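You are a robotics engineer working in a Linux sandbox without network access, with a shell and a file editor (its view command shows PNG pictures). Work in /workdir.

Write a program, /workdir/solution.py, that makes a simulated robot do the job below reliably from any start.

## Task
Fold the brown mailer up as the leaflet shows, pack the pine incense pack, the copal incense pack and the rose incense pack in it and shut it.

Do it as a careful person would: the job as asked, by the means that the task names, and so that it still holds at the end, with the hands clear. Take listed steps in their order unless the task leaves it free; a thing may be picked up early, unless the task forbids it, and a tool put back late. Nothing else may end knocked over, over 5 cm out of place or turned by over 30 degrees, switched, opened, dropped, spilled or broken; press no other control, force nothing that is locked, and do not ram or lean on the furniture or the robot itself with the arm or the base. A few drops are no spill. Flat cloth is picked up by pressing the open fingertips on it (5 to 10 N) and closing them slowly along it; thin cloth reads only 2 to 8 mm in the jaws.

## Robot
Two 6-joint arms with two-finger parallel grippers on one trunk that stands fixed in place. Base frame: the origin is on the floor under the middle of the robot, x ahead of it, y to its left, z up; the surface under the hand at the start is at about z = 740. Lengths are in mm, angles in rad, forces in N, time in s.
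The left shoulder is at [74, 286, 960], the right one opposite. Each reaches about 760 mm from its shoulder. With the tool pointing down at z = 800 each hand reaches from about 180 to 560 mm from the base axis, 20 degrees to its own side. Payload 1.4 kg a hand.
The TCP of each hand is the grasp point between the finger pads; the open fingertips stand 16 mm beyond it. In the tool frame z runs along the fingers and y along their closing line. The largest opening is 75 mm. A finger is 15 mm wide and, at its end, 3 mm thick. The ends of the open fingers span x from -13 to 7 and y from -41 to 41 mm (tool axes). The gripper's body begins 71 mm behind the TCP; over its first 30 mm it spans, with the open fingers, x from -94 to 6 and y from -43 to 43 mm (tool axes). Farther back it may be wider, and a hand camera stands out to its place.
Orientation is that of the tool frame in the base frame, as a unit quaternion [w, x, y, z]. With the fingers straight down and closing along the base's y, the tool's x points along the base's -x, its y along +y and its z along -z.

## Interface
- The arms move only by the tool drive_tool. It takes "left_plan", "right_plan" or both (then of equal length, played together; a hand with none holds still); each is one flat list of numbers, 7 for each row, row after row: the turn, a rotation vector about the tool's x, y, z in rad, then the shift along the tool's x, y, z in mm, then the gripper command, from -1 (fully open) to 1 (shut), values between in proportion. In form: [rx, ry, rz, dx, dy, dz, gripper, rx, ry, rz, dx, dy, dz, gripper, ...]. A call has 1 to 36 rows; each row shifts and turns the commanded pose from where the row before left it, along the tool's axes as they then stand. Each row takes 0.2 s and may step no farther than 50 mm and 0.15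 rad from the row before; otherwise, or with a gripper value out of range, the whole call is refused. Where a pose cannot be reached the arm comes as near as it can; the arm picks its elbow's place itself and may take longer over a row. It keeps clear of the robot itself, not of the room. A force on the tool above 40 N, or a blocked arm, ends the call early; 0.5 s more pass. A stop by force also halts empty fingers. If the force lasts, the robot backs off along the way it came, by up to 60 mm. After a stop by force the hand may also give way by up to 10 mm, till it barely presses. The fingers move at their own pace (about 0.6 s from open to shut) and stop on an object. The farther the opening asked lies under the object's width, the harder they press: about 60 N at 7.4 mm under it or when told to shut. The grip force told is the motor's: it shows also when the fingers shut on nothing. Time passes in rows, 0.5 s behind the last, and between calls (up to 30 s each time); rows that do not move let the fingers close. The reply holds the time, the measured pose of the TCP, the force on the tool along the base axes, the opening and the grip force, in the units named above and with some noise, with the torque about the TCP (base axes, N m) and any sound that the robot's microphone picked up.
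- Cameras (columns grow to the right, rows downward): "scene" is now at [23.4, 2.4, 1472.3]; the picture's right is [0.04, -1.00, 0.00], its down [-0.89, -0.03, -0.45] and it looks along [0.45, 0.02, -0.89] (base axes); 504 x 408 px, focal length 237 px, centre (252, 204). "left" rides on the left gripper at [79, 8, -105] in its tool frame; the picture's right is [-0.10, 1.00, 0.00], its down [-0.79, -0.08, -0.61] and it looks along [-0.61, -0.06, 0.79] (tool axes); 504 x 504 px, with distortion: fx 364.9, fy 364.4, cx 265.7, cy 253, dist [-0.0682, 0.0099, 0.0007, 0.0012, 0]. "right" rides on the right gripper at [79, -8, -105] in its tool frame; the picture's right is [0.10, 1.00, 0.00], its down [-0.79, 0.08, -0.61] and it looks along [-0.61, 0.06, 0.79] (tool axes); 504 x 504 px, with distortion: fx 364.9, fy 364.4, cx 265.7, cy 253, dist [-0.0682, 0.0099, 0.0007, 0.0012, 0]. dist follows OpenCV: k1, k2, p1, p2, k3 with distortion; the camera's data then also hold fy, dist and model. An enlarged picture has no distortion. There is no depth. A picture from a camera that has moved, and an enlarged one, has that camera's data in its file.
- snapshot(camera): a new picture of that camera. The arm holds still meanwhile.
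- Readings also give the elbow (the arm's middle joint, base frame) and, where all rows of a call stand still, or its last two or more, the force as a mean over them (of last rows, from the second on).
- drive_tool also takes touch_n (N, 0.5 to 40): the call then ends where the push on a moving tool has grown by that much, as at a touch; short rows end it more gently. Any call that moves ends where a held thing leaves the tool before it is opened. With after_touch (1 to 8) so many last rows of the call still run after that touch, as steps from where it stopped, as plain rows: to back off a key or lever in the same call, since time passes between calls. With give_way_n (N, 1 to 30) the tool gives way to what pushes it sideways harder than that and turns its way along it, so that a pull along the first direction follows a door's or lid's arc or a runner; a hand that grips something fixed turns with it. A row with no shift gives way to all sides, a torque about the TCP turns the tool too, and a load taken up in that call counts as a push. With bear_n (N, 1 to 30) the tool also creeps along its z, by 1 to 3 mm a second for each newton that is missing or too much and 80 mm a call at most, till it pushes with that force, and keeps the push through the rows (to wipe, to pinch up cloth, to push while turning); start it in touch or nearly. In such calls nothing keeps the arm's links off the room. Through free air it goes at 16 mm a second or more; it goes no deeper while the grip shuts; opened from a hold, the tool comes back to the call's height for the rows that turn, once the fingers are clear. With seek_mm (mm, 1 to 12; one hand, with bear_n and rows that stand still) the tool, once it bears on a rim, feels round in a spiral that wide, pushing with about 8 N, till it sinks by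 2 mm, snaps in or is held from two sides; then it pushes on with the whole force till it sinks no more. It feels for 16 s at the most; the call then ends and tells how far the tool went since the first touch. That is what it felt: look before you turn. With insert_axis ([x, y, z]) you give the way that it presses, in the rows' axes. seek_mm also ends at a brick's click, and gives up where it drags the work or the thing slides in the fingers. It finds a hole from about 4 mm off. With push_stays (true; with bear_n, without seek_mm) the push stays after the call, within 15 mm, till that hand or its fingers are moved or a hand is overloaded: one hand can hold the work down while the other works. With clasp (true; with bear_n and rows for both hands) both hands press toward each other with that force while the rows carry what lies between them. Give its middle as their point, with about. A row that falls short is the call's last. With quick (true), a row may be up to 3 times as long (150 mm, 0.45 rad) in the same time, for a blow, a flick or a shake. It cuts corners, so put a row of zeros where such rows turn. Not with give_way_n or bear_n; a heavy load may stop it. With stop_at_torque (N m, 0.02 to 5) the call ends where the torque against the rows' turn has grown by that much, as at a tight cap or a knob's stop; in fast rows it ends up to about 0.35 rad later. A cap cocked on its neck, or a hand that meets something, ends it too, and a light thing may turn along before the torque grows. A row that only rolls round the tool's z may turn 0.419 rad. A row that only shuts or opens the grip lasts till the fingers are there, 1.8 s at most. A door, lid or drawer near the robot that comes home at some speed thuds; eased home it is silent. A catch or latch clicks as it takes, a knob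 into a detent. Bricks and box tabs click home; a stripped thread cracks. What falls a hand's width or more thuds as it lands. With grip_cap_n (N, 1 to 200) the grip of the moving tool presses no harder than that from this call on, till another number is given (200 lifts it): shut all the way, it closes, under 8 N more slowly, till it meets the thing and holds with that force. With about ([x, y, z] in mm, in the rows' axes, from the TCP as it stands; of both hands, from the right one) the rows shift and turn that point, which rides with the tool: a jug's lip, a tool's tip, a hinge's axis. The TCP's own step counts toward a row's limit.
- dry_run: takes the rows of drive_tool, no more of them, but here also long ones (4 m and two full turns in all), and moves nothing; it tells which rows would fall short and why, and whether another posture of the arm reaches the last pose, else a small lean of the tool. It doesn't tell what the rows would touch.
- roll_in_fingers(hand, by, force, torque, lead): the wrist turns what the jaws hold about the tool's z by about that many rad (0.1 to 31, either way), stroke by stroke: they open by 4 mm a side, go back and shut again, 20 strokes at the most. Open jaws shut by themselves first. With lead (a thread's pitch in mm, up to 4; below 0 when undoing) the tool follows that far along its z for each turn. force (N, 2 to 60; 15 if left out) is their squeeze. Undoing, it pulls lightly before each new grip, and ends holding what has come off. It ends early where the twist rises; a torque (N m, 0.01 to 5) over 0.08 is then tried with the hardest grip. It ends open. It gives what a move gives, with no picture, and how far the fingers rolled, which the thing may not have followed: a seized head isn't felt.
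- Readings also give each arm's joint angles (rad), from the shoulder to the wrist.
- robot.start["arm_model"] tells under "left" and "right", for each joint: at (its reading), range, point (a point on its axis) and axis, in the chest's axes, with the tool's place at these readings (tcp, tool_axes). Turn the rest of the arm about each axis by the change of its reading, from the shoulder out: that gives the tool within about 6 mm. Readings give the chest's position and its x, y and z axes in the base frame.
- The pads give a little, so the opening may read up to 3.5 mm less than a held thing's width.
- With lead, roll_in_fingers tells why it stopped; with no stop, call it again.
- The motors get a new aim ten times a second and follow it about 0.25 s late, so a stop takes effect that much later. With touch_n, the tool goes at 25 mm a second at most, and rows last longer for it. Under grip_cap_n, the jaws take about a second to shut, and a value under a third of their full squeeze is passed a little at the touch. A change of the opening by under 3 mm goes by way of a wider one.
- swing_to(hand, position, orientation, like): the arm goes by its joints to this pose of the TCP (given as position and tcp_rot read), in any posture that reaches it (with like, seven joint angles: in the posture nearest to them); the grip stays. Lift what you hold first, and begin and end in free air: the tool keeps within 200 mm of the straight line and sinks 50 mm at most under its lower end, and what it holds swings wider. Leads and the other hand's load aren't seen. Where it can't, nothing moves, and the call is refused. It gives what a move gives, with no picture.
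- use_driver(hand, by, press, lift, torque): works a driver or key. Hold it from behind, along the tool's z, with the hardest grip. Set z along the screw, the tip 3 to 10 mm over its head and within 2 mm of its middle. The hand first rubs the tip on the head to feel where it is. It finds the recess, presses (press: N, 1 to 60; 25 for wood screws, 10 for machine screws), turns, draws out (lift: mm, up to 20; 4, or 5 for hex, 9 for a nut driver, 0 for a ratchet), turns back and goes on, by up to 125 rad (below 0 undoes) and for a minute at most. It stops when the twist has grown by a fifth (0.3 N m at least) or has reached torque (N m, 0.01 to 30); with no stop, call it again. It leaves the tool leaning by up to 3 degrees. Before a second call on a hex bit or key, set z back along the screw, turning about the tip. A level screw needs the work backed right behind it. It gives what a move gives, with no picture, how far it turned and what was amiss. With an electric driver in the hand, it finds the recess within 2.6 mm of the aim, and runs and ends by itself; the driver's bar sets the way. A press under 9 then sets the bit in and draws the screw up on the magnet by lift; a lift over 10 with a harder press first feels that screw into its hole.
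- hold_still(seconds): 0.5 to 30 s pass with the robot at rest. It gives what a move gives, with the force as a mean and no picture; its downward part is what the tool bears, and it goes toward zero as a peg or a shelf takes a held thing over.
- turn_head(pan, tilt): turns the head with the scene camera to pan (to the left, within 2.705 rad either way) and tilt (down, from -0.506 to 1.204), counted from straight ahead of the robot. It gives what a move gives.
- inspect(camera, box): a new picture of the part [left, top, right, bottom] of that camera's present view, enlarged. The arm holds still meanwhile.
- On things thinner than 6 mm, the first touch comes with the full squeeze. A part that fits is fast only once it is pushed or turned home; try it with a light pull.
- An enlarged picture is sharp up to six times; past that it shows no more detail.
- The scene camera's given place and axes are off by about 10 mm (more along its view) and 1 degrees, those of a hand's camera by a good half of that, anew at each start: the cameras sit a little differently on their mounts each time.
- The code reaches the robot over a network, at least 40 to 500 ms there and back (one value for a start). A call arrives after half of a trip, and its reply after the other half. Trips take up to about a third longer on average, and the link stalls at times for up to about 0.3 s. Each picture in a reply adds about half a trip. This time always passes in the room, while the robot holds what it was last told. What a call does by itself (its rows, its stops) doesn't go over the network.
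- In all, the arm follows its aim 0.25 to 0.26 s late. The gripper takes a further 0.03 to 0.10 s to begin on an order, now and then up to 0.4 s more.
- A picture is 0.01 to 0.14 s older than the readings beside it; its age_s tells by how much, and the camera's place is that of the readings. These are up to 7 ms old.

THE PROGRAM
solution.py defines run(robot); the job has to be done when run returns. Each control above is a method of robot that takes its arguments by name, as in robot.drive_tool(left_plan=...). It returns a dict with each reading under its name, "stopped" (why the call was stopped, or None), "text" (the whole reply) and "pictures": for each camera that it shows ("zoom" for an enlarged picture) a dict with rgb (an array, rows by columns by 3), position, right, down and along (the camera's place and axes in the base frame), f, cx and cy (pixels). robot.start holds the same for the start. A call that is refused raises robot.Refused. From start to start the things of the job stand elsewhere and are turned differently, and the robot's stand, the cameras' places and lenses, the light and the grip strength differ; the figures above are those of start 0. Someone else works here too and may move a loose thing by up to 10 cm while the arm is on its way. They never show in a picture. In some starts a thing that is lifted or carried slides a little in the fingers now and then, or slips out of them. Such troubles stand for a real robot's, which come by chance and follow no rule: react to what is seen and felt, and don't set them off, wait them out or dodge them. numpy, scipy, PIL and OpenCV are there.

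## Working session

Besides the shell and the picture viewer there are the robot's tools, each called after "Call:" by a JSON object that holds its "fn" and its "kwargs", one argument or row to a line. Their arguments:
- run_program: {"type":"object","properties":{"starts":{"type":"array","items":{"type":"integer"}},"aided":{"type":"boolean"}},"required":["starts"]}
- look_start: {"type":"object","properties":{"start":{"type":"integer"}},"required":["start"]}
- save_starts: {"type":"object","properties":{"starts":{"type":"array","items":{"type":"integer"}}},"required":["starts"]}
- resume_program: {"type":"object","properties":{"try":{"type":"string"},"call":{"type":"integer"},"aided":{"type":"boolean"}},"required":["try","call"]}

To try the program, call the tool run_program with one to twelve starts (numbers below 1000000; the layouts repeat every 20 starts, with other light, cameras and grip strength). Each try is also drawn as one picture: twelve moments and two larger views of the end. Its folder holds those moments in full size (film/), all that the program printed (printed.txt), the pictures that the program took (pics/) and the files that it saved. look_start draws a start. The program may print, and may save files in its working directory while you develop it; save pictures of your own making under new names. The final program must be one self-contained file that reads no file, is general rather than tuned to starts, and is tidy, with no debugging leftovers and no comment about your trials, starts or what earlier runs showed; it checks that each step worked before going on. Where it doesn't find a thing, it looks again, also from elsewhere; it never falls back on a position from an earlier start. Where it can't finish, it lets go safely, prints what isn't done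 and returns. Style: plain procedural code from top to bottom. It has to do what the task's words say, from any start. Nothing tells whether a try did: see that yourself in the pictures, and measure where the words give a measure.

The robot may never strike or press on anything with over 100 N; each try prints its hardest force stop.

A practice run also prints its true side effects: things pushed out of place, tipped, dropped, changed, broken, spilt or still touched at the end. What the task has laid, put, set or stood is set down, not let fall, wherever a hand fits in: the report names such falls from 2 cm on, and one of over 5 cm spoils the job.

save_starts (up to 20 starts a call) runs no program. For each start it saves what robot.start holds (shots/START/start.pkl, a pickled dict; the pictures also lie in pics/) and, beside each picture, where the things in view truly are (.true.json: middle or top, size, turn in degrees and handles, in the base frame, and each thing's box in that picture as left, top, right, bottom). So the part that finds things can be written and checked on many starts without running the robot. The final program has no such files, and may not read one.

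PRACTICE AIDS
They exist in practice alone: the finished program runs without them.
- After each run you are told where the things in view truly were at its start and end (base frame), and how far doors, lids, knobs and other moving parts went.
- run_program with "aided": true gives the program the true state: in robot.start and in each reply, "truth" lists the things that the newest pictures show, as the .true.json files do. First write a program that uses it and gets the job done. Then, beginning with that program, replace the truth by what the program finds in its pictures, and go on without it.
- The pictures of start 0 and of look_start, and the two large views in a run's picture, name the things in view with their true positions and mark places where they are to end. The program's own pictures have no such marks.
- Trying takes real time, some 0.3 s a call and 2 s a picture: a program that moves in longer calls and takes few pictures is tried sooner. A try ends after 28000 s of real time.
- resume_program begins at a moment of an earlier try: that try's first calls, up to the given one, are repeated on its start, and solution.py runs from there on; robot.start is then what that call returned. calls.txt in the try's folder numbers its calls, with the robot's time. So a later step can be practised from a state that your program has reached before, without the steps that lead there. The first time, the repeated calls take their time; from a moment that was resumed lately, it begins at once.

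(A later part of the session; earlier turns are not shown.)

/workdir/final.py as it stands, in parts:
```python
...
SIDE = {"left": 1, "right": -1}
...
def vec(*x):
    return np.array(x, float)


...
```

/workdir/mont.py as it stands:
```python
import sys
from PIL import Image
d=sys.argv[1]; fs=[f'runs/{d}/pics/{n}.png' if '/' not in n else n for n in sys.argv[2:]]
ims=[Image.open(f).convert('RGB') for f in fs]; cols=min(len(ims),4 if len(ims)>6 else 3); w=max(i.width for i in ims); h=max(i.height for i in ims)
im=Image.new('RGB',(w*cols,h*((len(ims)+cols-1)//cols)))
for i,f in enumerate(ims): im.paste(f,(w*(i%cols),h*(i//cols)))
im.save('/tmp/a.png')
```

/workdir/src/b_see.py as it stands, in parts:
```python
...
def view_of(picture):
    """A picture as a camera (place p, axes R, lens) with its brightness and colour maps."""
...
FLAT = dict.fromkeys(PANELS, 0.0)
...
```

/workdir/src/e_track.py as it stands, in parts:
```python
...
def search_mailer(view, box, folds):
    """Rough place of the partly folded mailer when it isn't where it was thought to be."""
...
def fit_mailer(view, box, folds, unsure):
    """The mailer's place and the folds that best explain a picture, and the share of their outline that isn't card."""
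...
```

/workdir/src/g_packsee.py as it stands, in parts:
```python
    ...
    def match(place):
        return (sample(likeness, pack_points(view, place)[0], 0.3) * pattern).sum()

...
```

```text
truly, at the end (base frame, mm): brown mailer middle [376.0, 7.0, 741.0], turned -95.0 degrees; pine incense pack middle [382.0, 7.0, 751.0], turned 177.0 degrees; brown mailer inside top [380.0, 7.0, 743.0], turned -95.0 degrees; copal incense pack middle [374.0, -2.0, 767.0], turned -3.0 degrees; rose incense pack middle [375.0, -3.0, 783.0], turned 176.0 degrees; mould wall middle [346.0, -455.0, 763.0], turned -90.0 degrees; mould wall middle [315.0, -455.0, 763.0], turned -90.0 degrees; mould wall middle [377.0, -455.0, 763.0], turned -90.0 degrees; mould wall middle [408.0, -455.0, 763.0], turned -90.0 degrees; rammer middle [446.0, -455.0, 771.0], turned -90.0 degrees; parts rack middle [420.0, -455.0, 749.0], turned -90.0 degrees; rammer middle [486.0, -455.0, 771.0], turned -90.0 degrees; brown mailer right wall top middle [367.0, -103.0, 813.0], turned to 79.8 degrees (shut 90.0, open 0.0); brown mailer left wall top middle [385.0, 117.0, 813.0], turned to 79.7 degrees (shut 90.0, open 0.0); brown mailer right lid wing middle [413.0, -96.0, 859.0], turned to 94.0 degrees (shut 90.0, open 0.0); rammer middle [526.0, -455.0, 771.0], turned -90.0 degrees
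truly, parts that move: brown mailer left outer wall turns from 90 (shut) to 0 (open) degrees: -0 at the start, -0.2 to 90.1 on the way, 89.6 at the end; brown mailer left back ear turns from 90 (shut) to 0 (open) degrees: 0 at the start, 0 to 116.4 on the way, 89.3 at the end; brown mailer left wall top turns from 90 (shut) to 0 (open) degrees: -0 at the start, -3.6 to 90.4 on the way, 79.7 at the end; brown mailer left front ear turns from 90 (shut) to 0 (open) degrees: -0 at the start, -0 to 113.9 on the way, 89.3 at the end; brown mailer left inner wall turns from 90 (shut) to 0 (open) degrees: -0 at the start, -0 to 142.3 on the way, 99.7 at the end; brown mailer back wall turns from 90 (shut) to 0 (open) degrees: -0 at the start, -0.4 to 105.9 on the way, 76.6 at the end; brown mailer left lid wing turns from 90 (shut) to 0 (open) degrees: 0 at the start, 0 to 172 on the way, 94.2 at the end; brown mailer front wall turns from 90 (shut) to 0 (open) degrees: -0 at the start, -0 to 109.7 on the way, 82.6 at the end
Stopped: folding the tuck flap didn't succeed
Not done: folding the wings and the tuck flap, shutting the lid

start 269: the program ran to its end; ended at 949 s after 539 calls; force stops 0; side effects: none; picture: runs/082_start269/film.png
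truly, at the start (base frame, mm): brown mailer middle [303.0, -95.0, 741.0], turned -90.0 degrees; pine incense pack middle [250.0, 259.0, 748.0], turned -83.0 degrees; brown mailer inside top [307.0, -95.0, 743.0], turned -90.0 degrees; copal incense pack middle [486.0, -298.0, 748.0], turned -96.0 degrees; rose incense pack middle [450.0, -368.0, 748.0], turned -91.0 degrees; brown mailer right outer wall middle [302.0, -244.0, 741.0], turned to -0.0 degrees (shut 90.0, open 0.0); brown mailer right wall top middle [301.0, -283.0, 741.0], turned to -0.0 degrees (shut 90.0, open 0.0); brown mailer left front ear middle [222.0, 37.0, 741.0], turned to -0.0 degrees (shut 90.0, open 0.0); brown mailer left outer wall middle [304.0, 54.0, 741.0], turned to -0.0 degrees (shut 90.0, open 0.0); brown mailer right back ear middle [383.0, -226.0, 741.0], turned to 0.0 degrees (shut 90.0, open 0.0); brown mailer right inner wall middle [301.0, -320.0, 741.0], turned to -0.0 degrees (shut 90.0, open 0.0); brown mailer left wall top middle [304.0, 93.0, 741.0], turned to -0.0 degrees (shut 90.0, open 0.0); brown mailer right front ear middle [220.0, -225.0, 741.0], turned to -0.0 degrees (shut 90.0, open 0.0); brown mailer front wall middle [220.0, -94.0, 741.0], turned to -0.0 degrees (shut 90.0, open 0.0); brown mailer left back ear middle [385.0, 35.0, 741.0], turned to 0.0 degrees (shut 90.0, open 0.0); brown mailer left inner wall middle [304.0, 131.0, 741.0], turned to -0.0 degrees (shut 90.0, open 0.0)
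truly, at the end (base frame, mm): brown mailer middle [380.0, -5.0, 741.0], turned -96.0 degrees; pine incense pack middle [387.0, -8.0, 751.0], turned 174.0 degrees; mould wall middle [327.0, -555.0, 763.0], turned -90.0 degrees; mould wall middle [296.0, -555.0, 763.0], turned -90.0 degrees; mould wall middle [358.0, -555.0, 763.0], turned -90.0 degrees; brown mailer right wall top middle [369.0, -115.0, 813.0], turned to 87.4 degrees (shut 90.0, open 0.0); mould wall middle [265.0, -555.0, 763.0], turned -90.0 degrees; rammer middle [396.0, -555.0, 771.0], turned -90.0 degrees; brown mailer left wall top middle [392.0, 104.0, 813.0], turned to 88.5 degrees (shut 90.0, open 0.0); parts rack middle [370.0, -555.0, 749.0], turned -90.0 degrees; brown mailer right outer wall middle [369.0, -118.0, 777.0], turned to 89.6 degrees (shut 90.0, open 0.0); brown mailer right front ear middle [338.0, -111.0, 778.0], turned to 89.3 degrees (shut 90.0, open 0.0); brown mailer left front ear middle [360.0, 108.0, 778.0], turned to 89.3 degrees (shut 90.0, open 0.0); brown mailer right inner wall middle [369.0, -111.0, 778.0], turned to 92.0 degrees (shut 90.0, open 0.0); rammer middle [436.0, -555.0, 771.0], turned -90.0 degrees; brown mailer right lid wing middle [373.0, -106.0, 785.0], turned to 91.6 degrees (shut 90.0, open 0.0)
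truly, parts that move: brown mailer right outer wall turns from 90 (shut) to 0 (open) degrees: -0 at the start, -0.2 to 90.1 on the way, 89.6 at the end; brown mailer right wall top turns from 90 (shut) to 0 (open) degrees: -0 at the start, -2 to 88.4 on the way, 87.4 at the end; brown mailer left front ear turns from 90 (shut) to 0 (open) degrees: -0 at the start, -0 to 117.9 on the way, 89.3 at the end; brown mailer left outer wall turns from 90 (shut) to 0 (open) degrees: -0 at the start, -0.2 to 90.1 on the way, 89.6 at the end; brown mailer right back ear turns from 90 (shut) to 0 (open) degrees: 0 at the start, 0 to 114.9 on the way, 89.4 at the end; brown mailer right inner wall turns from 90 (shut) to 0 (open) degrees: -0 at the start, -0 to 148.4 on the way, 92 at the end; brown mailer left wall top turns from 90 (shut) to 0 (open) degrees: -0 at the start, -1.5 to 89.5 on the way, 88.5 at the end; brown mailer right front ear turns from 90 (shut) to 0 (open) degrees: -0 at the start, -0 to 114 on the way, 89.3 at the end
The mailer is folded, packed and shut.

start 270: the program ran to its end; ended at 1035 s after 515 calls; force stops 0; side effects: none; picture: runs/082_start270/film.png
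truly, at the start (base frame, mm): brown mailer middle [315.0, -61.0, 741.0], turned -88.0 degrees; pine incense pack middle [275.0, 279.0, 748.0], turned -88.0 degrees; brown mailer inside top [319.0, -61.0, 743.0], turned -88.0 degrees; copal incense pack middle [514.0, -308.0, 748.0], turned -92.0 degrees; rose incense pack middle [418.0, -365.0, 748.0], turned -91.0 degrees; brown mailer right wall top middle [321.0, -249.0, 741.0], turned to -0.0 degrees (shut 90.0, open 0.0); brown mailer right outer wall middle [320.0, -210.0, 741.0], turned to -0.0 degrees (shut 90.0, open 0.0); brown mailer right inner wall middle [323.0, -287.0, 741.0], turned to -0.0 degrees (shut 90.0, open 0.0); brown mailer left front ear middle [229.0, 66.0, 741.0], turned to -0.0 degrees (shut 90.0, open 0.0); brown mailer left outer wall middle [309.0, 87.0, 741.0], turned to -0.0 degrees (shut 90.0, open 0.0); brown mailer front wall middle [232.0, -64.0, 741.0], turned to -0.0 degrees (shut 90.0, open 0.0); brown mailer right front ear middle [238.0, -195.0, 741.0], turned to -0.0 degrees (shut 90.0, open 0.0); brown mailer right back ear middle [401.0, -189.0, 741.0], turned to 0.0 degrees (shut 90.0, open 0.0); brown mailer left wall top middle [308.0, 126.0, 741.0], turned to -0.0 degrees (shut 90.0, open 0.0); brown mailer left back ear middle [391.0, 72.0, 741.0], turned to 0.0 degrees (shut 90.0, open 0.0); brown mailer back wall middle [398.0, -59.0, 741.0], turned to -0.0 degrees (shut 90.0, open 0.0)
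truly, at the end (base frame, mm): brown mailer middle [383.0, -1.0, 741.0], turned -95.0 degrees; pine incense pack middle [391.0, -1.0, 751.0], turned 175.0 degrees; brown mailer right wall top middle [374.0, -111.0, 813.0], turned to 87.9 degrees (shut 90.0, open 0.0); mould wall middle [327.0, -555.0, 763.0], turned -90.0 degrees; mould wall middle [358.0, -555.0, 763.0], turned -90.0 degrees; mould wall middle [296.0, -555.0, 763.0], turned -90.0 degrees; brown mailer left wall top middle [392.0, 109.0, 813.0], turned to 88.3 degrees (shut 90.0, open 0.0); rammer middle [396.0, -555.0, 771.0], turned -90.0 degrees; mould wall middle [265.0, -555.0, 763.0], turned -90.0 degrees; brown mailer right outer wall middle [374.0, -114.0, 777.0], turned to 89.6 degrees (shut 90.0, open 0.0); parts rack middle [370.0, -555.0, 749.0], turned -90.0 degrees; brown mailer left front ear middle [362.0, 111.0, 777.0], turned to 89.4 degrees (shut 90.0, open 0.0); brown mailer right front ear middle [344.0, -108.0, 777.0], turned to 89.4 degrees (shut 90.0, open 0.0); rammer middle [436.0, -555.0, 771.0], turned -90.0 degrees; brown mailer right inner wall middle [375.0, -107.0, 778.0], turned to 91.5 degrees (shut 90.0, open 0.0); brown mailer left outer wall middle [392.0, 112.0, 777.0], turned to 89.6 degrees (shut 90.0, open 0.0)
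truly, parts that move: brown mailer right wall top turns from 90 (shut) to 0 (open) degrees: -0 at the start, -2.7 to 88.8 on the way, 87.9 at the end; brown mailer right outer wall turns from 90 (shut) to 0 (open) degrees: -0 at the start, -0.1 to 90.2 on the way, 89.6 at the end; brown mailer right inner wall turns from 90 (shut) to 0 (open) degrees: -0 at the start, -0 to 139 on the way, 91.5 at the end; brown mailer left front ear turns from 90 (shut) to 0 (open) degrees: -0 at the start, -0 to 115.6 on the way, 89.4 at the end; brown mailer left outer wall turns from 90 (shut) to 0 (open) degrees: -0 at the start, -0.2 to 90.1 on the way, 89.6 at the end; brown mailer front wall turns from 90 (shut) to 0 (open) degrees: -0 at the start, -0 to 109.8 on the way, 83.9 at the end; brown mailer right front ear turns from 90 (shut) to 0 (open) degrees: -0 at the start, -0.1 to 116.3 on the way, 89.4 at the end; brown mailer right back ear turns from 90 (shut) to 0 (open) degrees: 0 at the start, -0.2 to 119.2 on the way, 89.4 at the end
The mailer is folded, packed and shut.

start 271: the program ran to its end; ended at 1046 s after 493 calls; force stops 1, the hardest at 40 N; side effects: none; picture: runs/082_start271/film.png
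truly, at the start (base frame, mm): brown mailer middle [309.0, 12.0, 741.0], turned -75.0 degrees; pine incense pack middle [444.0, 289.0, 748.0], turned -70.0 degrees; brown mailer inside top [312.0, 13.0, 743.0], turned -75.0 degrees; copal incense pack middle [556.0, -207.0, 748.0], turned -87.0 degrees; rose incense pack middle [500.0, -268.0, 748.0], turned -91.0 degrees; mould wall middle [315.0, -455.0, 763.0], turned -90.0 degrees; mould wall middle [346.0, -455.0, 763.0], turned -90.0 degrees; mould wall middle [377.0, -455.0, 763.0], turned -90.0 degrees; mould wall middle [408.0, -455.0, 763.0], turned -90.0 degrees; rammer middle [446.0, -455.0, 771.0], turned -90.0 degrees; parts rack middle [420.0, -455.0, 749.0], turned -90.0 degrees; rammer middle [486.0, -455.0, 771.0], turned -90.0 degrees; brown mailer left outer wall middle [269.0, 156.0, 741.0], turned to -0.0 degrees (shut 90.0, open 0.0); brown mailer left front ear middle [195.0, 116.0, 741.0], turned to -0.0 degrees (shut 90.0, open 0.0); brown mailer left wall top middle [259.0, 193.0, 741.0], turned to -0.0 degrees (shut 90.0, open 0.0); rammer middle [526.0, -455.0, 771.0], turned -90.0 degrees
truly, at the end (base frame, mm): pine incense pack middle [390.0, 5.0, 751.0], turned 172.0 degrees; copal incense pack middle [374.0, 4.0, 767.0], turned -8.0 degrees; mould wall middle [346.0, -455.0, 763.0], turned -90.0 degrees; mould wall middle [315.0, -455.0, 763.0], turned -90.0 degrees; mould wall middle [377.0, -455.0, 763.0], turned -90.0 degrees; mould wall middle [408.0, -455.0, 763.0], turned -90.0 degrees; rammer middle [446.0, -455.0, 771.0], turned -90.0 degrees; parts rack middle [420.0, -455.0, 749.0], turned -90.0 degrees; rammer middle [486.0, -455.0, 771.0], turned -90.0 degrees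; brown mailer right wall top middle [367.0, -112.0, 813.0], turned to 86.0 degrees (shut 90.0, open 0.0); brown mailer left wall top middle [386.0, 108.0, 813.0], turned to 89.2 degrees (shut 90.0, open 0.0); rammer middle [526.0, -455.0, 771.0], turned -90.0 degrees; brown mailer right outer wall middle [366.0, -115.0, 777.0], turned to 89.6 degrees (shut 90.0, open 0.0); brown mailer left front ear middle [356.0, 110.0, 777.0], turned to 89.4 degrees (shut 90.0, open 0.0); brown mailer right front ear middle [337.0, -109.0, 777.0], turned to 89.4 degrees (shut 90.0, open 0.0); brown mailer right inner wall middle [367.0, -108.0, 778.0], turned to 93.4 degrees (shut 90.0, open 0.0)
truly, parts that move: brown mailer left outer wall turns from 90 (shut) to 0 (open) degrees: -0 at the start, -0.2 to 90.1 on the way, 89.6 at the end; brown mailer left front ear turns from 90 (shut) to 0 (open) degrees: -0 at the start, -0 to 118.6 on the way, 89.4 at the end; brown mailer left wall top turns from 90 (shut) to 0 (open) degrees: -0 at the start, -2 to 92.9 on the way, 89.2 at the end; brown mailer left inner wall turns from 90 (shut) to 0 (open) degrees: -0 at the start, -0 to 141.3 on the way, 90.2 at the end; brown mailer right inner wall turns from 90 (shut) to 0 (open) degrees: -0 at the start, -0 to 141.3 on the way, 93.4 at the end; brown mailer left back ear turns from 90 (shut) to 0 (open) degrees: 0 at the start, -0.7 to 119.8 on the way, 89.4 at the end; brown mailer left lid wing turns from 90 (shut) to 0 (open) degrees: 0 at the start, 0 to 172 on the way, 93 at the end; brown mailer back wall turns from 90 (shut) to 0 (open) degrees: -0 at the start, -0.6 to 107.5 on the way, 91.1 at the end
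The mailer is folded, packed and shut.
```

```bash
cd /workdir; ls runs/082_start268 runs/082_start268/pics | tr '\n' ' ' | cut -c1-2500; tail -75 runs/082_start268/calls.txt | cut -c1-120 | head -40; tail -60 runs/082_start261/calls.txt | cut -c1-200
```

```text
runs/082_start268: calls.txt film film.png pics printed.txt solution.py  runs/082_start268/pics: 000_left.json 000_left.png 000_right.json 000_right.png 000_scene.json 000_scene.png 002_scene.json 002_scene.png 003_zoom.json 003_zoom.png 004_zoom.json 004_zoom.png 005_zoom.json 005_zoom.png 006_zoom.json 006_zoom.png 009_left.json 009_left.png 011_left.json 011_left.png 014_left.json 014_left.png 016_left.json 016_left.png 019_left.json 019_left.png 021_left.json 021_left.png 024_left.json 024_left.png 026_left.json 026_left.png 029_left.json 029_left.png 031_left.json 031_left.png 034_left.json 034_left.png 036_left.json 036_left.png 039_left.json 039_left.png 043_right.json 043_right.png 046_right.json 046_right.png 048_right.json 048_right.png 051_right.json 051_right.png 053_right.json 053_right.png 056_right.json 056_right.png 058_right.json 058_right.png 061_right.json 061_right.png 063_right.json 063_right.png 066_right.json 066_right.png 068_right.json 068_right.png 071_right.json 071_right.png 074_right.json 074_right.png 076_zoom.json 076_zoom.png 079_zoom.json 079_zoom.png 080_zoom.json 080_zoom.png 083_right.json 083_right.png 097_left.json 097_left.png 112_zoom.json 112_zoom.png 113_zoom.json 113_zoom.png 126_zoom.json 126_zoom.png 168_zoom.json 168_zoom.png 194_zoom.json 194_zoom.png 208_zoom.json 208_zoom.png 224_zoom.json 224_zoom.png 240_zoom.json 240_zoom.png 261_zoom.json 261_zoom.png 276_zoom.json 276_zoom.png 297_zoom.json 297_zoom.png 311_zoom.json 311_zoom.png 355_zoom.json 355_zoom.png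 372_zoom.json 372_zoom.png 374_zoom.json 374_zoom.png 375_zoom.json 375_zoom.png 377_left.json 377_left.png 386_left.json 386_left.png 393_zoom.json 393_zoom.png 394_zoom.json 394_zoom.png 396_right.json 396_right.png 404_right.json 404_right.png 412_zoom.json 412_zoom.png 413_zoom.json 413_zoom.png 415_right.json 415_right.png 423_right.json 423_right.png 431_zoom.json 431_zoom.png 441_zoom.json 441_zoom.png 460_zoom.json 460_zoom.png 479_zoom.json 479_zoom.png 502_zoom.json 502_zoom.png 525_zoom.json 525_zoom.png 548_zoom.json 548_zoom.png 571_zoom.json 571_zoom.png 593_zoom.json 593_zoom.png 616_zoom.json 616_zoom.png 639_zoom.json 639_zoom.png 
507 1110.2 s drive_tool
508 1112.2 s drive_tool
509 1113.6 s drive_tool
510 1115.2 s drive_tool
511 1116.6 s drive_tool
512 1119.4 s drive_tool
513 1121.0 s drive_tool
514 1126.0 s drive_tool
515 1126.5 s inspect
516 1132.3 s drive_tool
517 1133.5 s drive_tool
518 1135.1 s drive_tool
519 1136.9 s drive_tool
520 1138.3 s drive_tool
521 1142.3 s drive_tool
522 1143.7 s drive_tool
523 1144.9 s drive_tool
524 1146.6 s drive_tool
525 1148.6 s drive_tool
526 1151.1 s drive_tool
527 1153.5 s drive_tool
528 1156.1 s drive_tool
529 1158.8 s drive_tool
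530 1160.9 s drive_tool
531 1162.3 s drive_tool
532 1163.9 s drive_tool
533 1165.4 s drive_tool
534 1168.2 s drive_tool
535 1169.6 s drive_tool
536 1174.7 s drive_tool
537 1175.1 s inspect
538 1180.3 s drive_tool
539 1181.6 s drive_tool
540 1183.2 s drive_tool
541 1184.8 s drive_tool
542 1186.2 s drive_tool
543 1190.1 s drive_tool
544 1191.5 s drive_tool
545 1192.7 s drive_tool
546 1194.2 s drive_tool
259 508.2 s drive_tool
260 509.9 s drive_tool
261 511.9 s drive_tool
262 512.3 s inspect
263 515.9 s drive_tool
264 517.1 s drive_tool
265 518.2 s drive_tool
266 519.8 s drive_tool
267 527.1 s drive_tool
268 529.2 s drive_tool
269 531.5 s drive_tool
270 533.1 s drive_tool
271 534.4 s drive_tool
272 536.6 s drive_tool
273 538.8 s drive_tool
274 540.2 s drive_tool
275 543.1 s drive_tool
276 545.6 s drive_tool
277 548.8 s drive_tool
278 549.1 s inspect
279 554.3 s drive_tool
280 555.3 s drive_tool
281 557.6 s drive_tool
282 560.2 s drive_tool
283 562.9 s drive_tool
284 565.0 s drive_tool
285 566.6 s drive_tool
286 568.2 s drive_tool
287 569.6 s drive_tool
288 573.3 s drive_tool
289 576.8 s drive_tool
290 577.1 s inspect
291 578.6 s inspect
292 582.5 s drive_tool
293 584.8 s drive_tool
294 586.0 s drive_tool
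295 588.4 s drive_tool
296 593.7 s drive_tool
297 596.2 s drive_tool
298 598.3 s drive_tool
299 600.1 s drive_tool
300 602.3 s drive_tool
301 604.8 s drive_tool
302 608.7 s drive_tool
303 609.0 s inspect
304 610.1 s inspect
305 616.2 s drive_tool
306 617.4 s drive_tool
307 619.8 s drive_tool
308 623.3 s drive_tool
309 625.9 s drive_tool
310 628.0 s drive_tool
311 630.1 s drive_tool
312 631.8 s drive_tool
313 633.3 s drive_tool
314 638.3 s drive_tool
315 643.0 s drive_tool
316 643.3 s inspect
317 644.5 s inspect
318 647.6 s drive_tool
```

View /workdir/runs/082_start268/film.png

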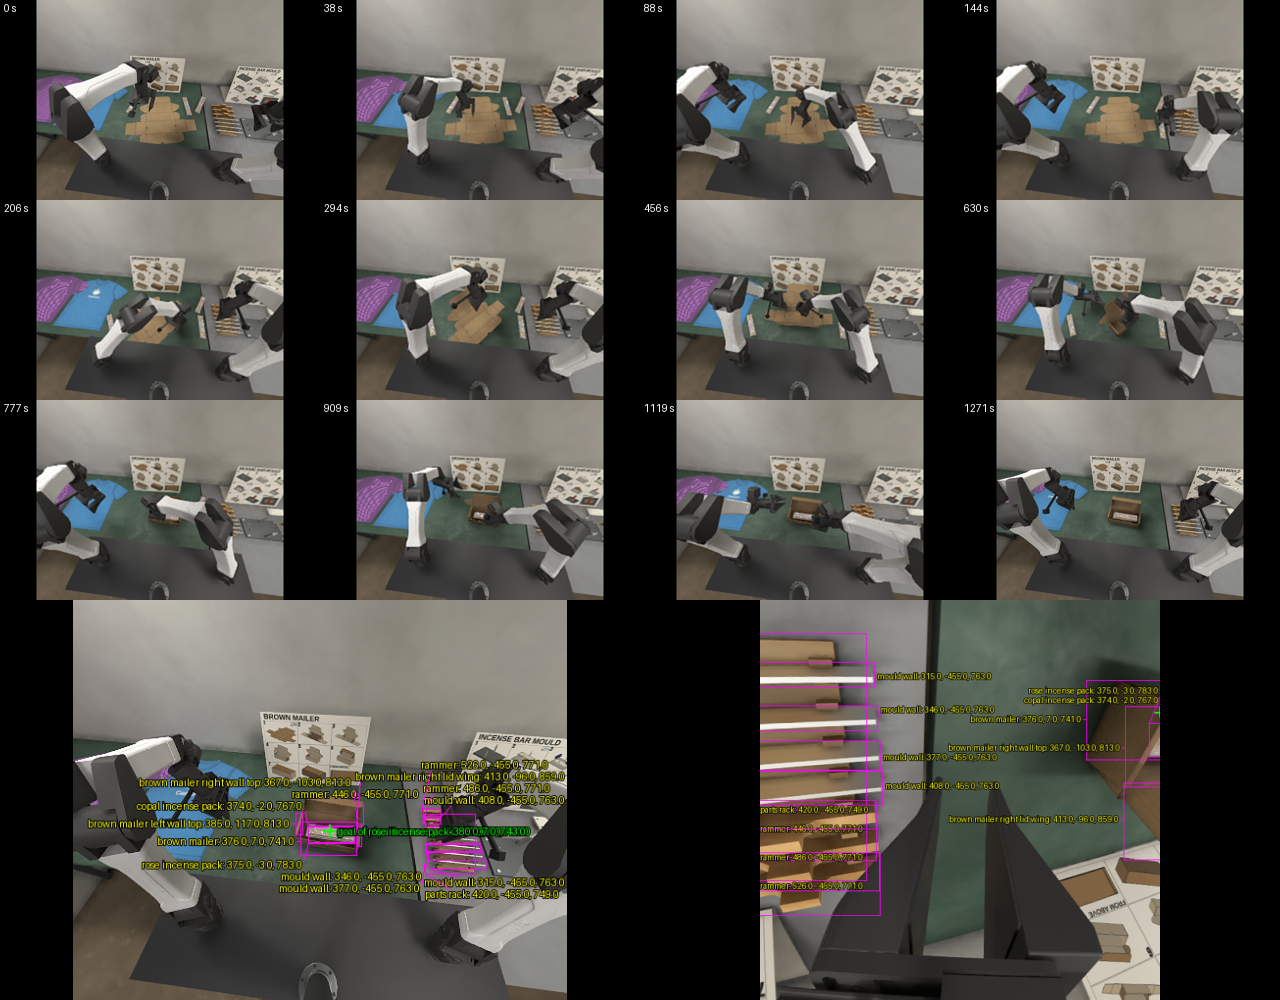

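```bash
cd /workdir && python3 mont.py 082_start268 479_zoom 502_zoom 525_zoom 639_zoom && cp /tmp/a.png /tmp/b.png; ls runs/082_start261/pics | grep png | tail -12 | tr '\n' ' '; cat src/e_track.py | sed -n 1,147p
```

```text
234_zoom.png 249_zoom.png 271_zoom.png 284_zoom.png 305_zoom.png 323_zoom.png 336_zoom.png 337_zoom.png 350_zoom.png 351_zoom.png 364_zoom.png 365_zoom.png 

# ---------------------------------------------------------------- following the mailer as it is folded

def rim_points(step=6.0):
    """For each panel, flat points along its outline (which runs clockwise) and their outward directions."""
    rims = {}
    for name, (_, _, _, outline) in PANELS.items():
        corners, points, outward = np.array(outline, float), [], []
        for a, b in zip(corners, np.roll(corners, -1, 0)):
            length = np.linalg.norm(b - a)
            tx, ty = (b - a) / length
            for s in np.arange(4, length - 3.9, step):
                points.append((*(a + vec(tx, ty) * s), CARD / 2))
                outward.append((-ty, tx, 0))
        rims[name] = np.array(points), np.array(outward)
    return rims


RIMS = rim_points()


def shadow_of(view, box, folds):
    """The pixels that the mailer covers."""
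    mask = np.zeros(view["light"].shape, np.uint8)
    for name, (R, t) in placings(folds).items():
        outline = np.array(PANELS[name][3])
        for z in (0, CARD):
            corners = project(view, in_room(box, np.c_[outline, np.full(len(outline), z)] @ R.T + t))
            cv2.fillPoly(mask, [np.round(16 * corners).astype(np.int32)], 1, shift=4)
    return mask


def skyline_edges(view, box, folds, reach):
    """Where the mailer's outline meets the table in a picture: for each panel its flat points, their pixels and normals."""
    mask, kinds, edges = (shadow_of(view, box, folds) | view["hidden"]).astype(np.float32), card_map(view), {}
    steps = np.arange(-reach - 5, reach + 5.1, 0.5)
    for name, (R, t) in placings(folds).items():
        flat, outward = RIMS[name]

        def pixels(points):
            return project(view, in_room(box, points @ R.T + t))

        at = pixels(flat)
        along = unit(pixels(flat + np.cross((0, 0, 1), outward)) - at + 1e-9)
        across = pixels(flat + outward) - at
        across = unit(across - along * (across * along).sum(1, keepdims=True) + 1e-9)
        flat = flat + np.sign(((pixels(flat + (0, 0, 1)) - at) * across).sum(1))[:, None] * (0, 0, CARD / 2)
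        at = pixels(flat)
        line = at[:, None] + across[:, None] * steps[None, :, None]
        red, kind = sample(view["red"], line), sample(kinds, line, 0)
        fits = np.where((kind[:, 3:-17] > 0.5) & (kind[:, 20:] < -0.5), np.nan_to_num(red[:, 8:-12] - red[:, 12:-8]), 0)
        found = (fits.max(1) > 0.08) & (sum(sample(mask, at + k * across, 1) for k in (3, 6, 9)) < 0.3)
        edges[name] = flat[found], (at + across * steps[10:-10][fits.argmax(1), None])[found], across[found]
    return edges


def skyline_misses(view, box, folds, edges):
    return np.concatenate([edge_misses(view, box, (edges[name][0] @ R.T + t, *edges[name][1:]))
                           for name, (R, t) in placings(folds).items()])


def arms_in(rig, view):
    """The pixels that the arms and their plate cover."""
    plate = project(view, np.array([(x, y, 852) for x, y in ((172, -450), (172, 450), (40, 450), (40, -450))], float))
    mask = cv2.fillPoly(np.zeros(view["light"].shape, np.uint8), [plate.astype(np.int32)], 1)
    for hand in SIDE:
        tip, R = tip_pose(rig, hand)
        links = links_at(hand, joints_for(hand, tip - R @ TIP, R))
        joints = [t + L @ point for (L, t), point in zip(links, JOINT_POINT)][1:]
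        parts = [(a, b, 52) for a, b in zip(joints, joints[1:] + [tip + R @ (-44, 0, -110)])]
        parts += [(tip + R @ (0, y, -8), tip + R @ (x, y, -90), 16)
                  for x in (0, -40, -80) for y in np.linspace(-0.5, 0.5, 3) * rig["goal"][hand][2]]
        for a, b, radius in parts + [(tip + R @ (0, 0, -140), tip + R @ (85, 0, -129), 26)]:
            for point in np.linspace(a, b, 9):
                size = radius * view["f"][0] / max((point - view["p"]) @ view["R"][:, 2], 100)
                cv2.circle(mask, tuple(int(x) for x in project(view, point)), int(size), 1, -1)
    return mask > 0


def card_or_not(view):
    """+1 where a pixel is card, -1 where it is surely something else, 0 where it is too dark to tell or hidden."""
    return np.where(card_map(view) > 0, 1, np.where(view["light"] > 4.2, -1, card_map(view))) * ~view["hidden"]


def search_mailer(view, box, folds):
    """Rough place of the partly folded mailer when it isn't where it was thought to be."""
    kinds, tries = cv2.resize(card_or_not(view).astype(np.float32), None, fx=0.25, fy=0.25, interpolation=cv2.INTER_AREA), []
    for spin in range(-48, 49, 6):
        shape = cv2.resize(shadow_of(view, box + (0, 0, spin), folds).astype(np.float32), kinds.shape[::-1], interpolation=cv2.INTER_AREA)
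        _, best, _, corner = cv2.minMaxLoc(cv2.matchTemplate(np.pad(kinds, 32), shape, cv2.TM_CCORR))
        middle = project(view, in_room(box, (0, 0, 30))) + 4 * (np.array(corner) - 32)
        tries.append((best, (*on_plane(view, middle, TABLE + 30)[0, :2], box[2] + spin)))
    return vec(*max(tries)[1])


def fit_mailer(view, box, folds, unsure):
    """The mailer's place and the folds that best explain a picture, and the share of their outline that isn't card."""
    kinds = card_or_not(view)
    hollow = project(view, in_room(box, [(u, v, z) for u in (-40, 44) for v in (-104, 104) for z in (0, 56)]))
    hollow = cv2.fillConvexPoly(np.zeros(kinds.shape, np.uint8), cv2.convexHull(hollow.astype(np.int32)), 1) > 0
    kinds[hollow & (view["red"] > -0.29)] = 1
    names = list(unsure) + [name for name in folds if name not in unsure and name != "floor"]
    start = np.r_[box, [folds[name] for name in names]]
    spread = np.r_[100, 100, 100, [15] * len(unsure), [2] * (len(names) - len(unsure))]

    def state(x):
        return x[:3], dict(folds, **dict(zip(names, x[3:])))

    def overlap(x):
        return kinds[shadow_of(view, *state(x)) > 0].sum() - 1.5 * abs(x - start).sum() - 3 * (((x - start) / spread) ** 2).sum()

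    def search(x, order):
        for scale in (1, 0.5, 0.25):
            for k in order:
                tries = (np.arange(-3, 4) * (8, 8, 3)[k] if k < 3 else np.arange(-3, 4) * 12 if scale < 1
                         else np.r_[0, np.arange(-6, 115, 12) - x[k]])
                x = max((x + np.eye(len(x))[k] * scale * move for move in tries), key=overlap)
        return x

    def refine(x):
        for reach in (16, 8, 3):
            edges, before = skyline_edges(view, *state(x), reach), np.where(spread > 2, x, start)
            x = least_squares(lambda x: np.r_[skyline_misses(view, *state(x[1:]), edges) + x[0], (x[1:] - before) / spread, 3 * x[0]],
                              np.r_[0, x], loss="soft_l1", f_scale=reach / 6, max_nfev=6).x[1:]
        return x

    hinges = list(range(3, 3 + len(unsure)))
    x = max(refine(search(start, hinges)), refine(search(start, [0, 1, 2] + hinges)), key=overlap)
    x = max(x, refine(search(x, hinges + [0, 1, 2])), key=overlap)
    inside = cv2.erode(shadow_of(view, *state(x)), np.ones((5, 5), np.uint8)) > 0
    return *state(x), (kinds[inside] < 0).mean()


def locate(rig, *unsure):
    """Measure the place of the partly folded mailer anew, and the folds named."""
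    for half_width in (310, 420):
        view = look_down(rig, in_room(rig["box"], (30, 0, 40)), half_width)
        view["hidden"] = arms_in(rig, view)
        start = rig["box"] if half_width == 310 else search_mailer(view, rig["box"], rig["folds"])
        box, folds, missed = fit_mailer(view, start, rig["folds"], unsure)
        DEBUG("   locate", box - rig["box"], {name: round(folds[name]) for name in (*unsure, "back", "lid")}, "missed %.3f" % missed); KEEP(rig, view, unsure)
        if missed < 0.025:
            break
    if missed > 0.045:
        raise Failed("the mailer isn't seen in the shape that it should have")
    rig["box"], rig["view"] = box, view
```

View /tmp/b.png

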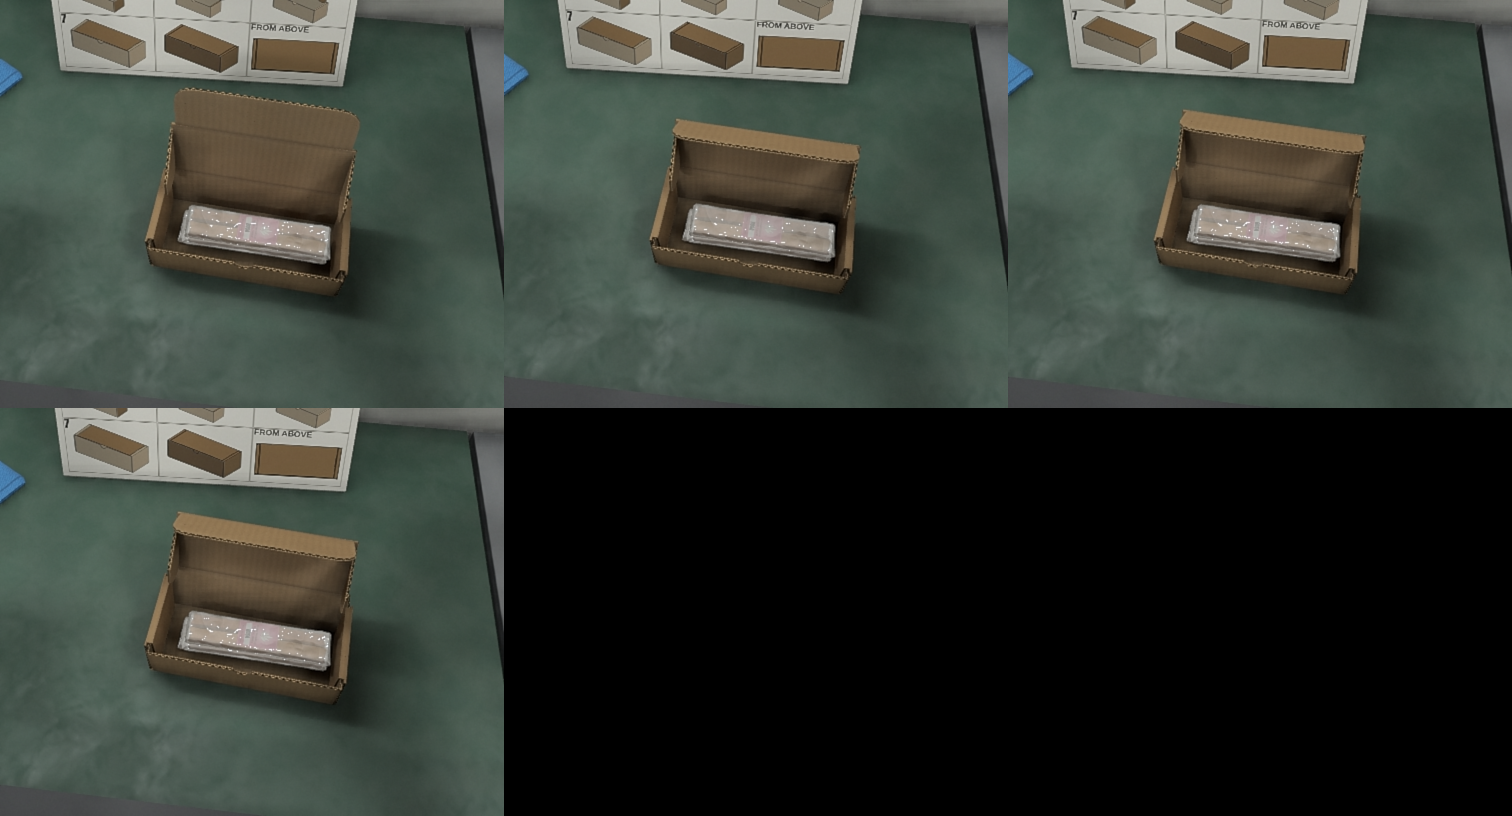

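```bash
cd /workdir && sed -n 147,149p src/e_track.py; grep -n "def view_of" -A14 src/b_see.py src/a_math.py | cut -c1-170; cat > /tmp/t.py <<'E'
import json, glob, sys, runpy, numpy as np
from PIL import Image
g = runpy.run_path('/workdir/final.py'); globals().update(g)
np.set_printoptions(precision=1, suppress=True)
def load(run, n):
    d = json.load(open(f'/workdir/runs/{run}/pics/{n}.json')); d['rgb'] = np.array(Image.open(f'/workdir/runs/{run}/pics/{n}.png').convert('RGB'))
    v = view_of(d); v['hidden'] = np.zeros(v['light'].shape, bool); return v
base = dict(FLAT); base.update({f"{s} {n}": 90. for s in SIDE for n in ("outer","top","inner","front ear","back ear","wing")}); base.update(front=83., back=90., lid=0.)
if __name__ == "__main__":
  for n, t in (("479_zoom", 0), ("502_zoom", 53), ("525_zoom", 53), ("639_zoom", 53)):
    v = load("082_start268", n); box = search_mailer(v, vec(384,0,-4), dict(base, tuck=t))
    for uns in (("tuck",), ("tuck","back"), ("back",)):
        b, f, m = fit_mailer(v, box, dict(base, tuck=53.), uns)
        print(n, uns, b, {k: round(f[k]) for k in ("tuck","back","lid","front")}, "%.3f" % m)
E
python3 /tmp/t.py; grep -h "upright" -A3 runs/08[01]_start*/debug.txt | grep -E "upright|locate" | sed -e 's/Lbe.*LID/LID/; s/Rbe.*TUCK/TUCK/' | cut -c1-130 | head -48
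```

```text
    rig["box"], rig["view"] = box, view
    rig["folds"].update({name: folds[name] for name in (*unsure, "back", "lid")})

src/b_see.py:4:def view_of(picture):
src/b_see.py-5-    """A picture as a camera (place p, axes R, lens) with its brightness and colour maps."""
src/b_see.py-6-    rgb = picture["rgb"].astype(np.float32)
src/b_see.py-7-    soft = np.log(cv2.GaussianBlur(rgb, (0, 0), 1.2) + 4)
src/b_see.py-8-    red, warm = soft[..., 0] - soft[..., 1], soft[..., 0] - soft[..., 2]
src/b_see.py-9-    brown = (warm > np.percentile(warm, 88)) & (soft[..., 0] > 3.5)
src/b_see.py-10-    return {"p": np.array(picture["position"], float),
src/b_see.py-11-            "R": np.c_[picture["right"], picture["down"], picture["along"]],
src/b_see.py-12-            "f": vec(picture["f"], picture.get("fy", picture["f"])),
src/b_see.py-13-            "c": vec(picture["cx"], picture["cy"]) - 0.5,
src/b_see.py-14-            "dist": picture.get("dist", np.zeros(5)),
src/b_see.py-15-            "rgb": picture["rgb"],
src/b_see.py-16-            "light": np.log(cv2.GaussianBlur(rgb[..., 0], (0, 0), 0.6) + 25),
src/b_see.py-17-            "red": red - np.median(red[brown]),
src/b_see.py-18-            "warm": warm - np.median(warm[brown])}
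   upright [-2.7 -0.3 -1. ] 2.0 F=82.2 Lw=92.4 Lt=79.5 LID=9.4 TUCK=50.6 | 370 8 742 yaw -95 tilt 0
   locate [-1.6  0.3 -0. ] {'tuck': 70, 'back': 90, 'lid': -1} missed 0.000
   upright [ 3.5 -0.1  0.1] 2.2 F=82.5 Lw=92.7 Lt=86.8 LID=9.5 TUCK=47.4 | 385 -8 742 yaw -94 tilt 1
   locate [ 0.5 -0.4 -0.1] {'tuck': 46, 'back': 91, 'lid': 0} missed 0.000
   upright [ 0.8  3.3 -0.6] 2.2 F=82.4 Lw=93.4 Lt=81.7 LID=9.4 TUCK=48.5 | 369 -2 742 yaw -96 tilt 0
   locate [ 1.9 -0.2 -0.9] {'tuck': 48, 'back': 92, 'lid': 0} missed 0.000
   upright [2.  1.2 0.8] 2.1 F=82.4 Lw=93.9 Lt=79.9 LID=9.5 TUCK=45.6 | 386 -3 742 yaw -94 tilt 1
   locate [ 0.8  0.2 -0.4] {'tuck': 45, 'back': 91, 'lid': 0} missed 0.001
   upright [1.2 0.5 5.2] 2.3 F=80.9 Lw=92.3 Lt=81.8 LID=9.9 TUCK=47.1 | 387 9 742 yaw -92 tilt 0
   locate [ 4.2  0.  -0.6] {'tuck': 47, 'back': 92, 'lid': 1} missed 0.000
   upright [1.4 0.7 1.1] 2.1 F=83.1 Lw=92.8 Lt=77.5 LID=9.2 TUCK=48.6 | 383 -2 742 yaw -95 tilt 1
   locate [-0.8  0.7 -0.1] {'tuck': 48, 'back': 90, 'lid': 0} missed 0.000
   upright [1.4 0.8 2.3] 2.2 F=82.5 Lw=93.4 Lt=80.6 LID=9.7 TUCK=47.1 | 377 -2 742 yaw -97 tilt 0
   locate [-0.5 -0.  -0.9] {'tuck': 46, 'back': 92, 'lid': 1} missed 0.000
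   upright [1.7 0.9 1.4] 2.1 F=82.8 Lw=92.5 Lt=79.7 LID=8.9 TUCK=47.5 | 380 -2 742 yaw -95 tilt 1
   locate [ 1.8 -0.2 -0.9] {'tuck': 47, 'back': 92, 'lid': 1} missed 0.000
   upright [2.6 1.8 0.3] 2.2 F=82.5 Lw=93.3 Lt=81.1 LID=9.0 TUCK=49.0 | 380 4 742 yaw -95 tilt 1
   locate [ 0.3  0.2 -0.8] {'tuck': 51, 'back': 91, 'lid': 0} missed 0.000
   upright [3.2 1.  1.4] 2.0 F=82.5 Lw=93.3 Lt=80.1 LID=8.7 TUCK=45.9 | 368 -4 743 yaw -95 tilt 1
   locate [ 1.3  0.5 -1. ] {'tuck': 45, 'back': 92, 'lid': 0} missed 0.000
   upright [ 1.2 -0.9 -0.2] 2.1 F=82.0 Lw=92.6 Lt=80.5 LID=9.2 TUCK=48.8 | 395 -5 742 yaw -94 tilt 1
   locate [ 1.2 -0.   0.1] {'tuck': 74, 'back': 90, 'lid': 0} missed 0.000
   upright [ 0.6 -0.   0.7] 2.0 F=82.3 Lw=93.0 Lt=79.6 LID=8.8 TUCK=47.8 | 382 4 742 yaw -93 tilt 1
   locate [ 1.5 -0.1 -0.2] {'tuck': 46, 'back': 91, 'lid': 1} missed 0.000
   upright [2.1 1.  1.7] 2.2 F=81.7 Lw=91.9 Lt=78.8 LID=9.2 TUCK=47.7 | 377 -2 742 yaw -95 tilt 0
   locate [-0.3  0.3 -0.1] {'tuck': 44, 'back': 92, 'lid': 1} missed 0.000
   upright [1.  0.1 0.3] 2.1 F=83.1 Lw=94.0 Lt=80.8 LID=9.1 TUCK=48.6 | 373 -3 742 yaw -95 tilt 1
   locate [ 0.1  0.6 -0.3] {'tuck': 48, 'back': 91, 'lid': -1} missed 0.001
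   upright [ 1.2 -0.1  0. ] 2.3 F=82.9 Lw=91.3 Lt=81.2 LID=9.2 TUCK=49.2 | 388 0 742 yaw -93 tilt 0
   locate [ 0.5  1.  -0.1] {'tuck': 47, 'back': 90, 'lid': 0} missed 0.000
   upright [-1.5  0.2 -0.7] 2.1 F=82.5 Lw=92.5 Lt=78.4 LID=9.2 TUCK=49.7 | 363 0 742 yaw -97 tilt 0
   locate [-0.7  0.1 -0.2] {'tuck': 52, 'back': 90, 'lid': 0} missed 0.000
   upright [-0.8 -0.3  2.8] 2.2 F=82.0 Lw=92.8 Lt=78.8 LID=9.5 TUCK=48.9 | 376 5 741 yaw -95 tilt 0
   locate [-0.7  0.4 -0.2] {'tuck': 47, 'back': 91, 'lid': 1} missed 0.000
   upright [-0.4 -0.3  3.2] 2.0 F=82.0 Lw=93.1 Lt=82.0 LID=9.5 TUCK=48.8 | 379 3 742 yaw -94 tilt 0
   locate [ 0.3 -0.8 -0.1] {'tuck': 49, 'back': 91, 'lid': 1} missed 0.000
   upright [-1.9 -1.8  0.1] 2.0 F=83.7 Lw=93.3 Lt=81.3 LID=9.1 TUCK=49.7 | 375 -3 743 yaw -93 tilt 1
   locate [-1.3  1.   0.1] {'tuck': 38, 'back': 89, 'lid': -1} missed 0.000
   upright [ 1.7 -0.8 -0.6] 2.1 F=83.4 Lw=92.6 Lt=84.1 LID=9.0 TUCK=49.4 | 379 1 742 yaw -94 tilt 1
   locate [-1.9  0.5 -0.2] {'tuck': 48, 'back': 90, 'lid': 0} missed 0.000
   upright [-0.9 -0.7  4.6] 2.0 F=82.1 Lw=93.6 Lt=81.5 LID=8.9 TUCK=47.5 | 382 -10 742 yaw -95 tilt 0
   locate [-0.4 -0.4 -0.4] {'tuck': 47, 'back': 92, 'lid': 0} missed 0.000
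   upright [-0.8 -1.8  0.5] 2.2 F=82.9 Lw=93.8 Lt=80.9 LID=9.0 TUCK=48.7 | 378 3 742 yaw -94 tilt 1
   locate [-0.7  0.5 -0.4] {'tuck': 46, 'back': 90, 'lid': 1} missed 0.000
```

```bash
cd /workdir && python3 mont.py 082_start261 305_zoom 323_zoom 337_zoom 351_zoom 365_zoom 284_zoom; grep -n "square " runs/078_start162/debug.txt | sed -e 's/Lbe.*| /| /' | cut -c1-150 | head; python3 - <<'E'
import glob,re,collections
c=collections.Counter()
for f in sorted(glob.glob('/workdir/runs/07[5-9]_start*/debug.txt')+glob.glob('/workdir/runs/08*_start*/debug.txt')):
    L=[l for l in open(f) if re.match(r"\s+square \d+ tilt",l)]
    if L: c[len(L)]+=1
    if len(L)>1: print(f[14:27]); [print("    ",re.sub(r" (L|R)[a-zA-Z]+=[-\d.]+","",l.strip())[:150]) for l in L]
print(c)
E
```

```text
93:   square 5 tilt -1.5 [-59.  -20.4  -0.8] 6.5 B=46.2 F=84.3 Lfe=89.3 Li=97.8 Lo=89.6 Lt=81.6 Rbe=89.1 Rfe=89.3 Ri=99.1 Ro=89.6 Rt=80.2 | 378 -4 741
94:   square 8 tilt -1.9 [-62.  -19.7  -1.9] 6.4 B=46.2 F=84.4 Lfe=89.3 Li=97.8 Lo=89.6 Lt=81.6 Rbe=89.1 Rfe=89.3 Ri=99.1 Ro=89.6 Rt=80.2 | 378 -4 741
95:   square 11 tilt -2.5 [-64.7 -20.8  -5.7] 6.5 B=46.2 F=84.4 Lfe=89.3 Li=97.8 Lo=89.6 Lt=81.6 Rbe=89.1 Rfe=89.3 Ri=99.1 Ro=89.6 Rt=80.2 | 378 -4 74
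96:   square 13 tilt -2.5 [-65.7 -20.4  -5.6] 6.5 B=46.2 F=84.4 Lfe=89.3 Li=97.8 Lo=89.6 Lt=81.6 Rbe=89.1 Rfe=89.3 Ri=99.1 Ro=89.6 Rt=80.2 | 378 -4 74
078_start162/
     square 5 tilt -1.5 [-59.  -20.4  -0.8] 6.5 B=46.2 F=84.3 | 378 -4 741 yaw -91 tilt 0
     square 8 tilt -1.9 [-62.  -19.7  -1.9] 6.4 B=46.2 F=84.4 | 378 -4 741 yaw -91 tilt 0
     square 11 tilt -2.5 [-64.7 -20.8  -5.7] 6.5 B=46.2 F=84.4 | 378 -4 741 yaw -91 tilt 0
     square 13 tilt -2.5 [-65.7 -20.4  -5.6] 6.5 B=46.2 F=84.4 | 378 -4 741 yaw -91 tilt 0
Counter({1: 64, 4: 1})
```

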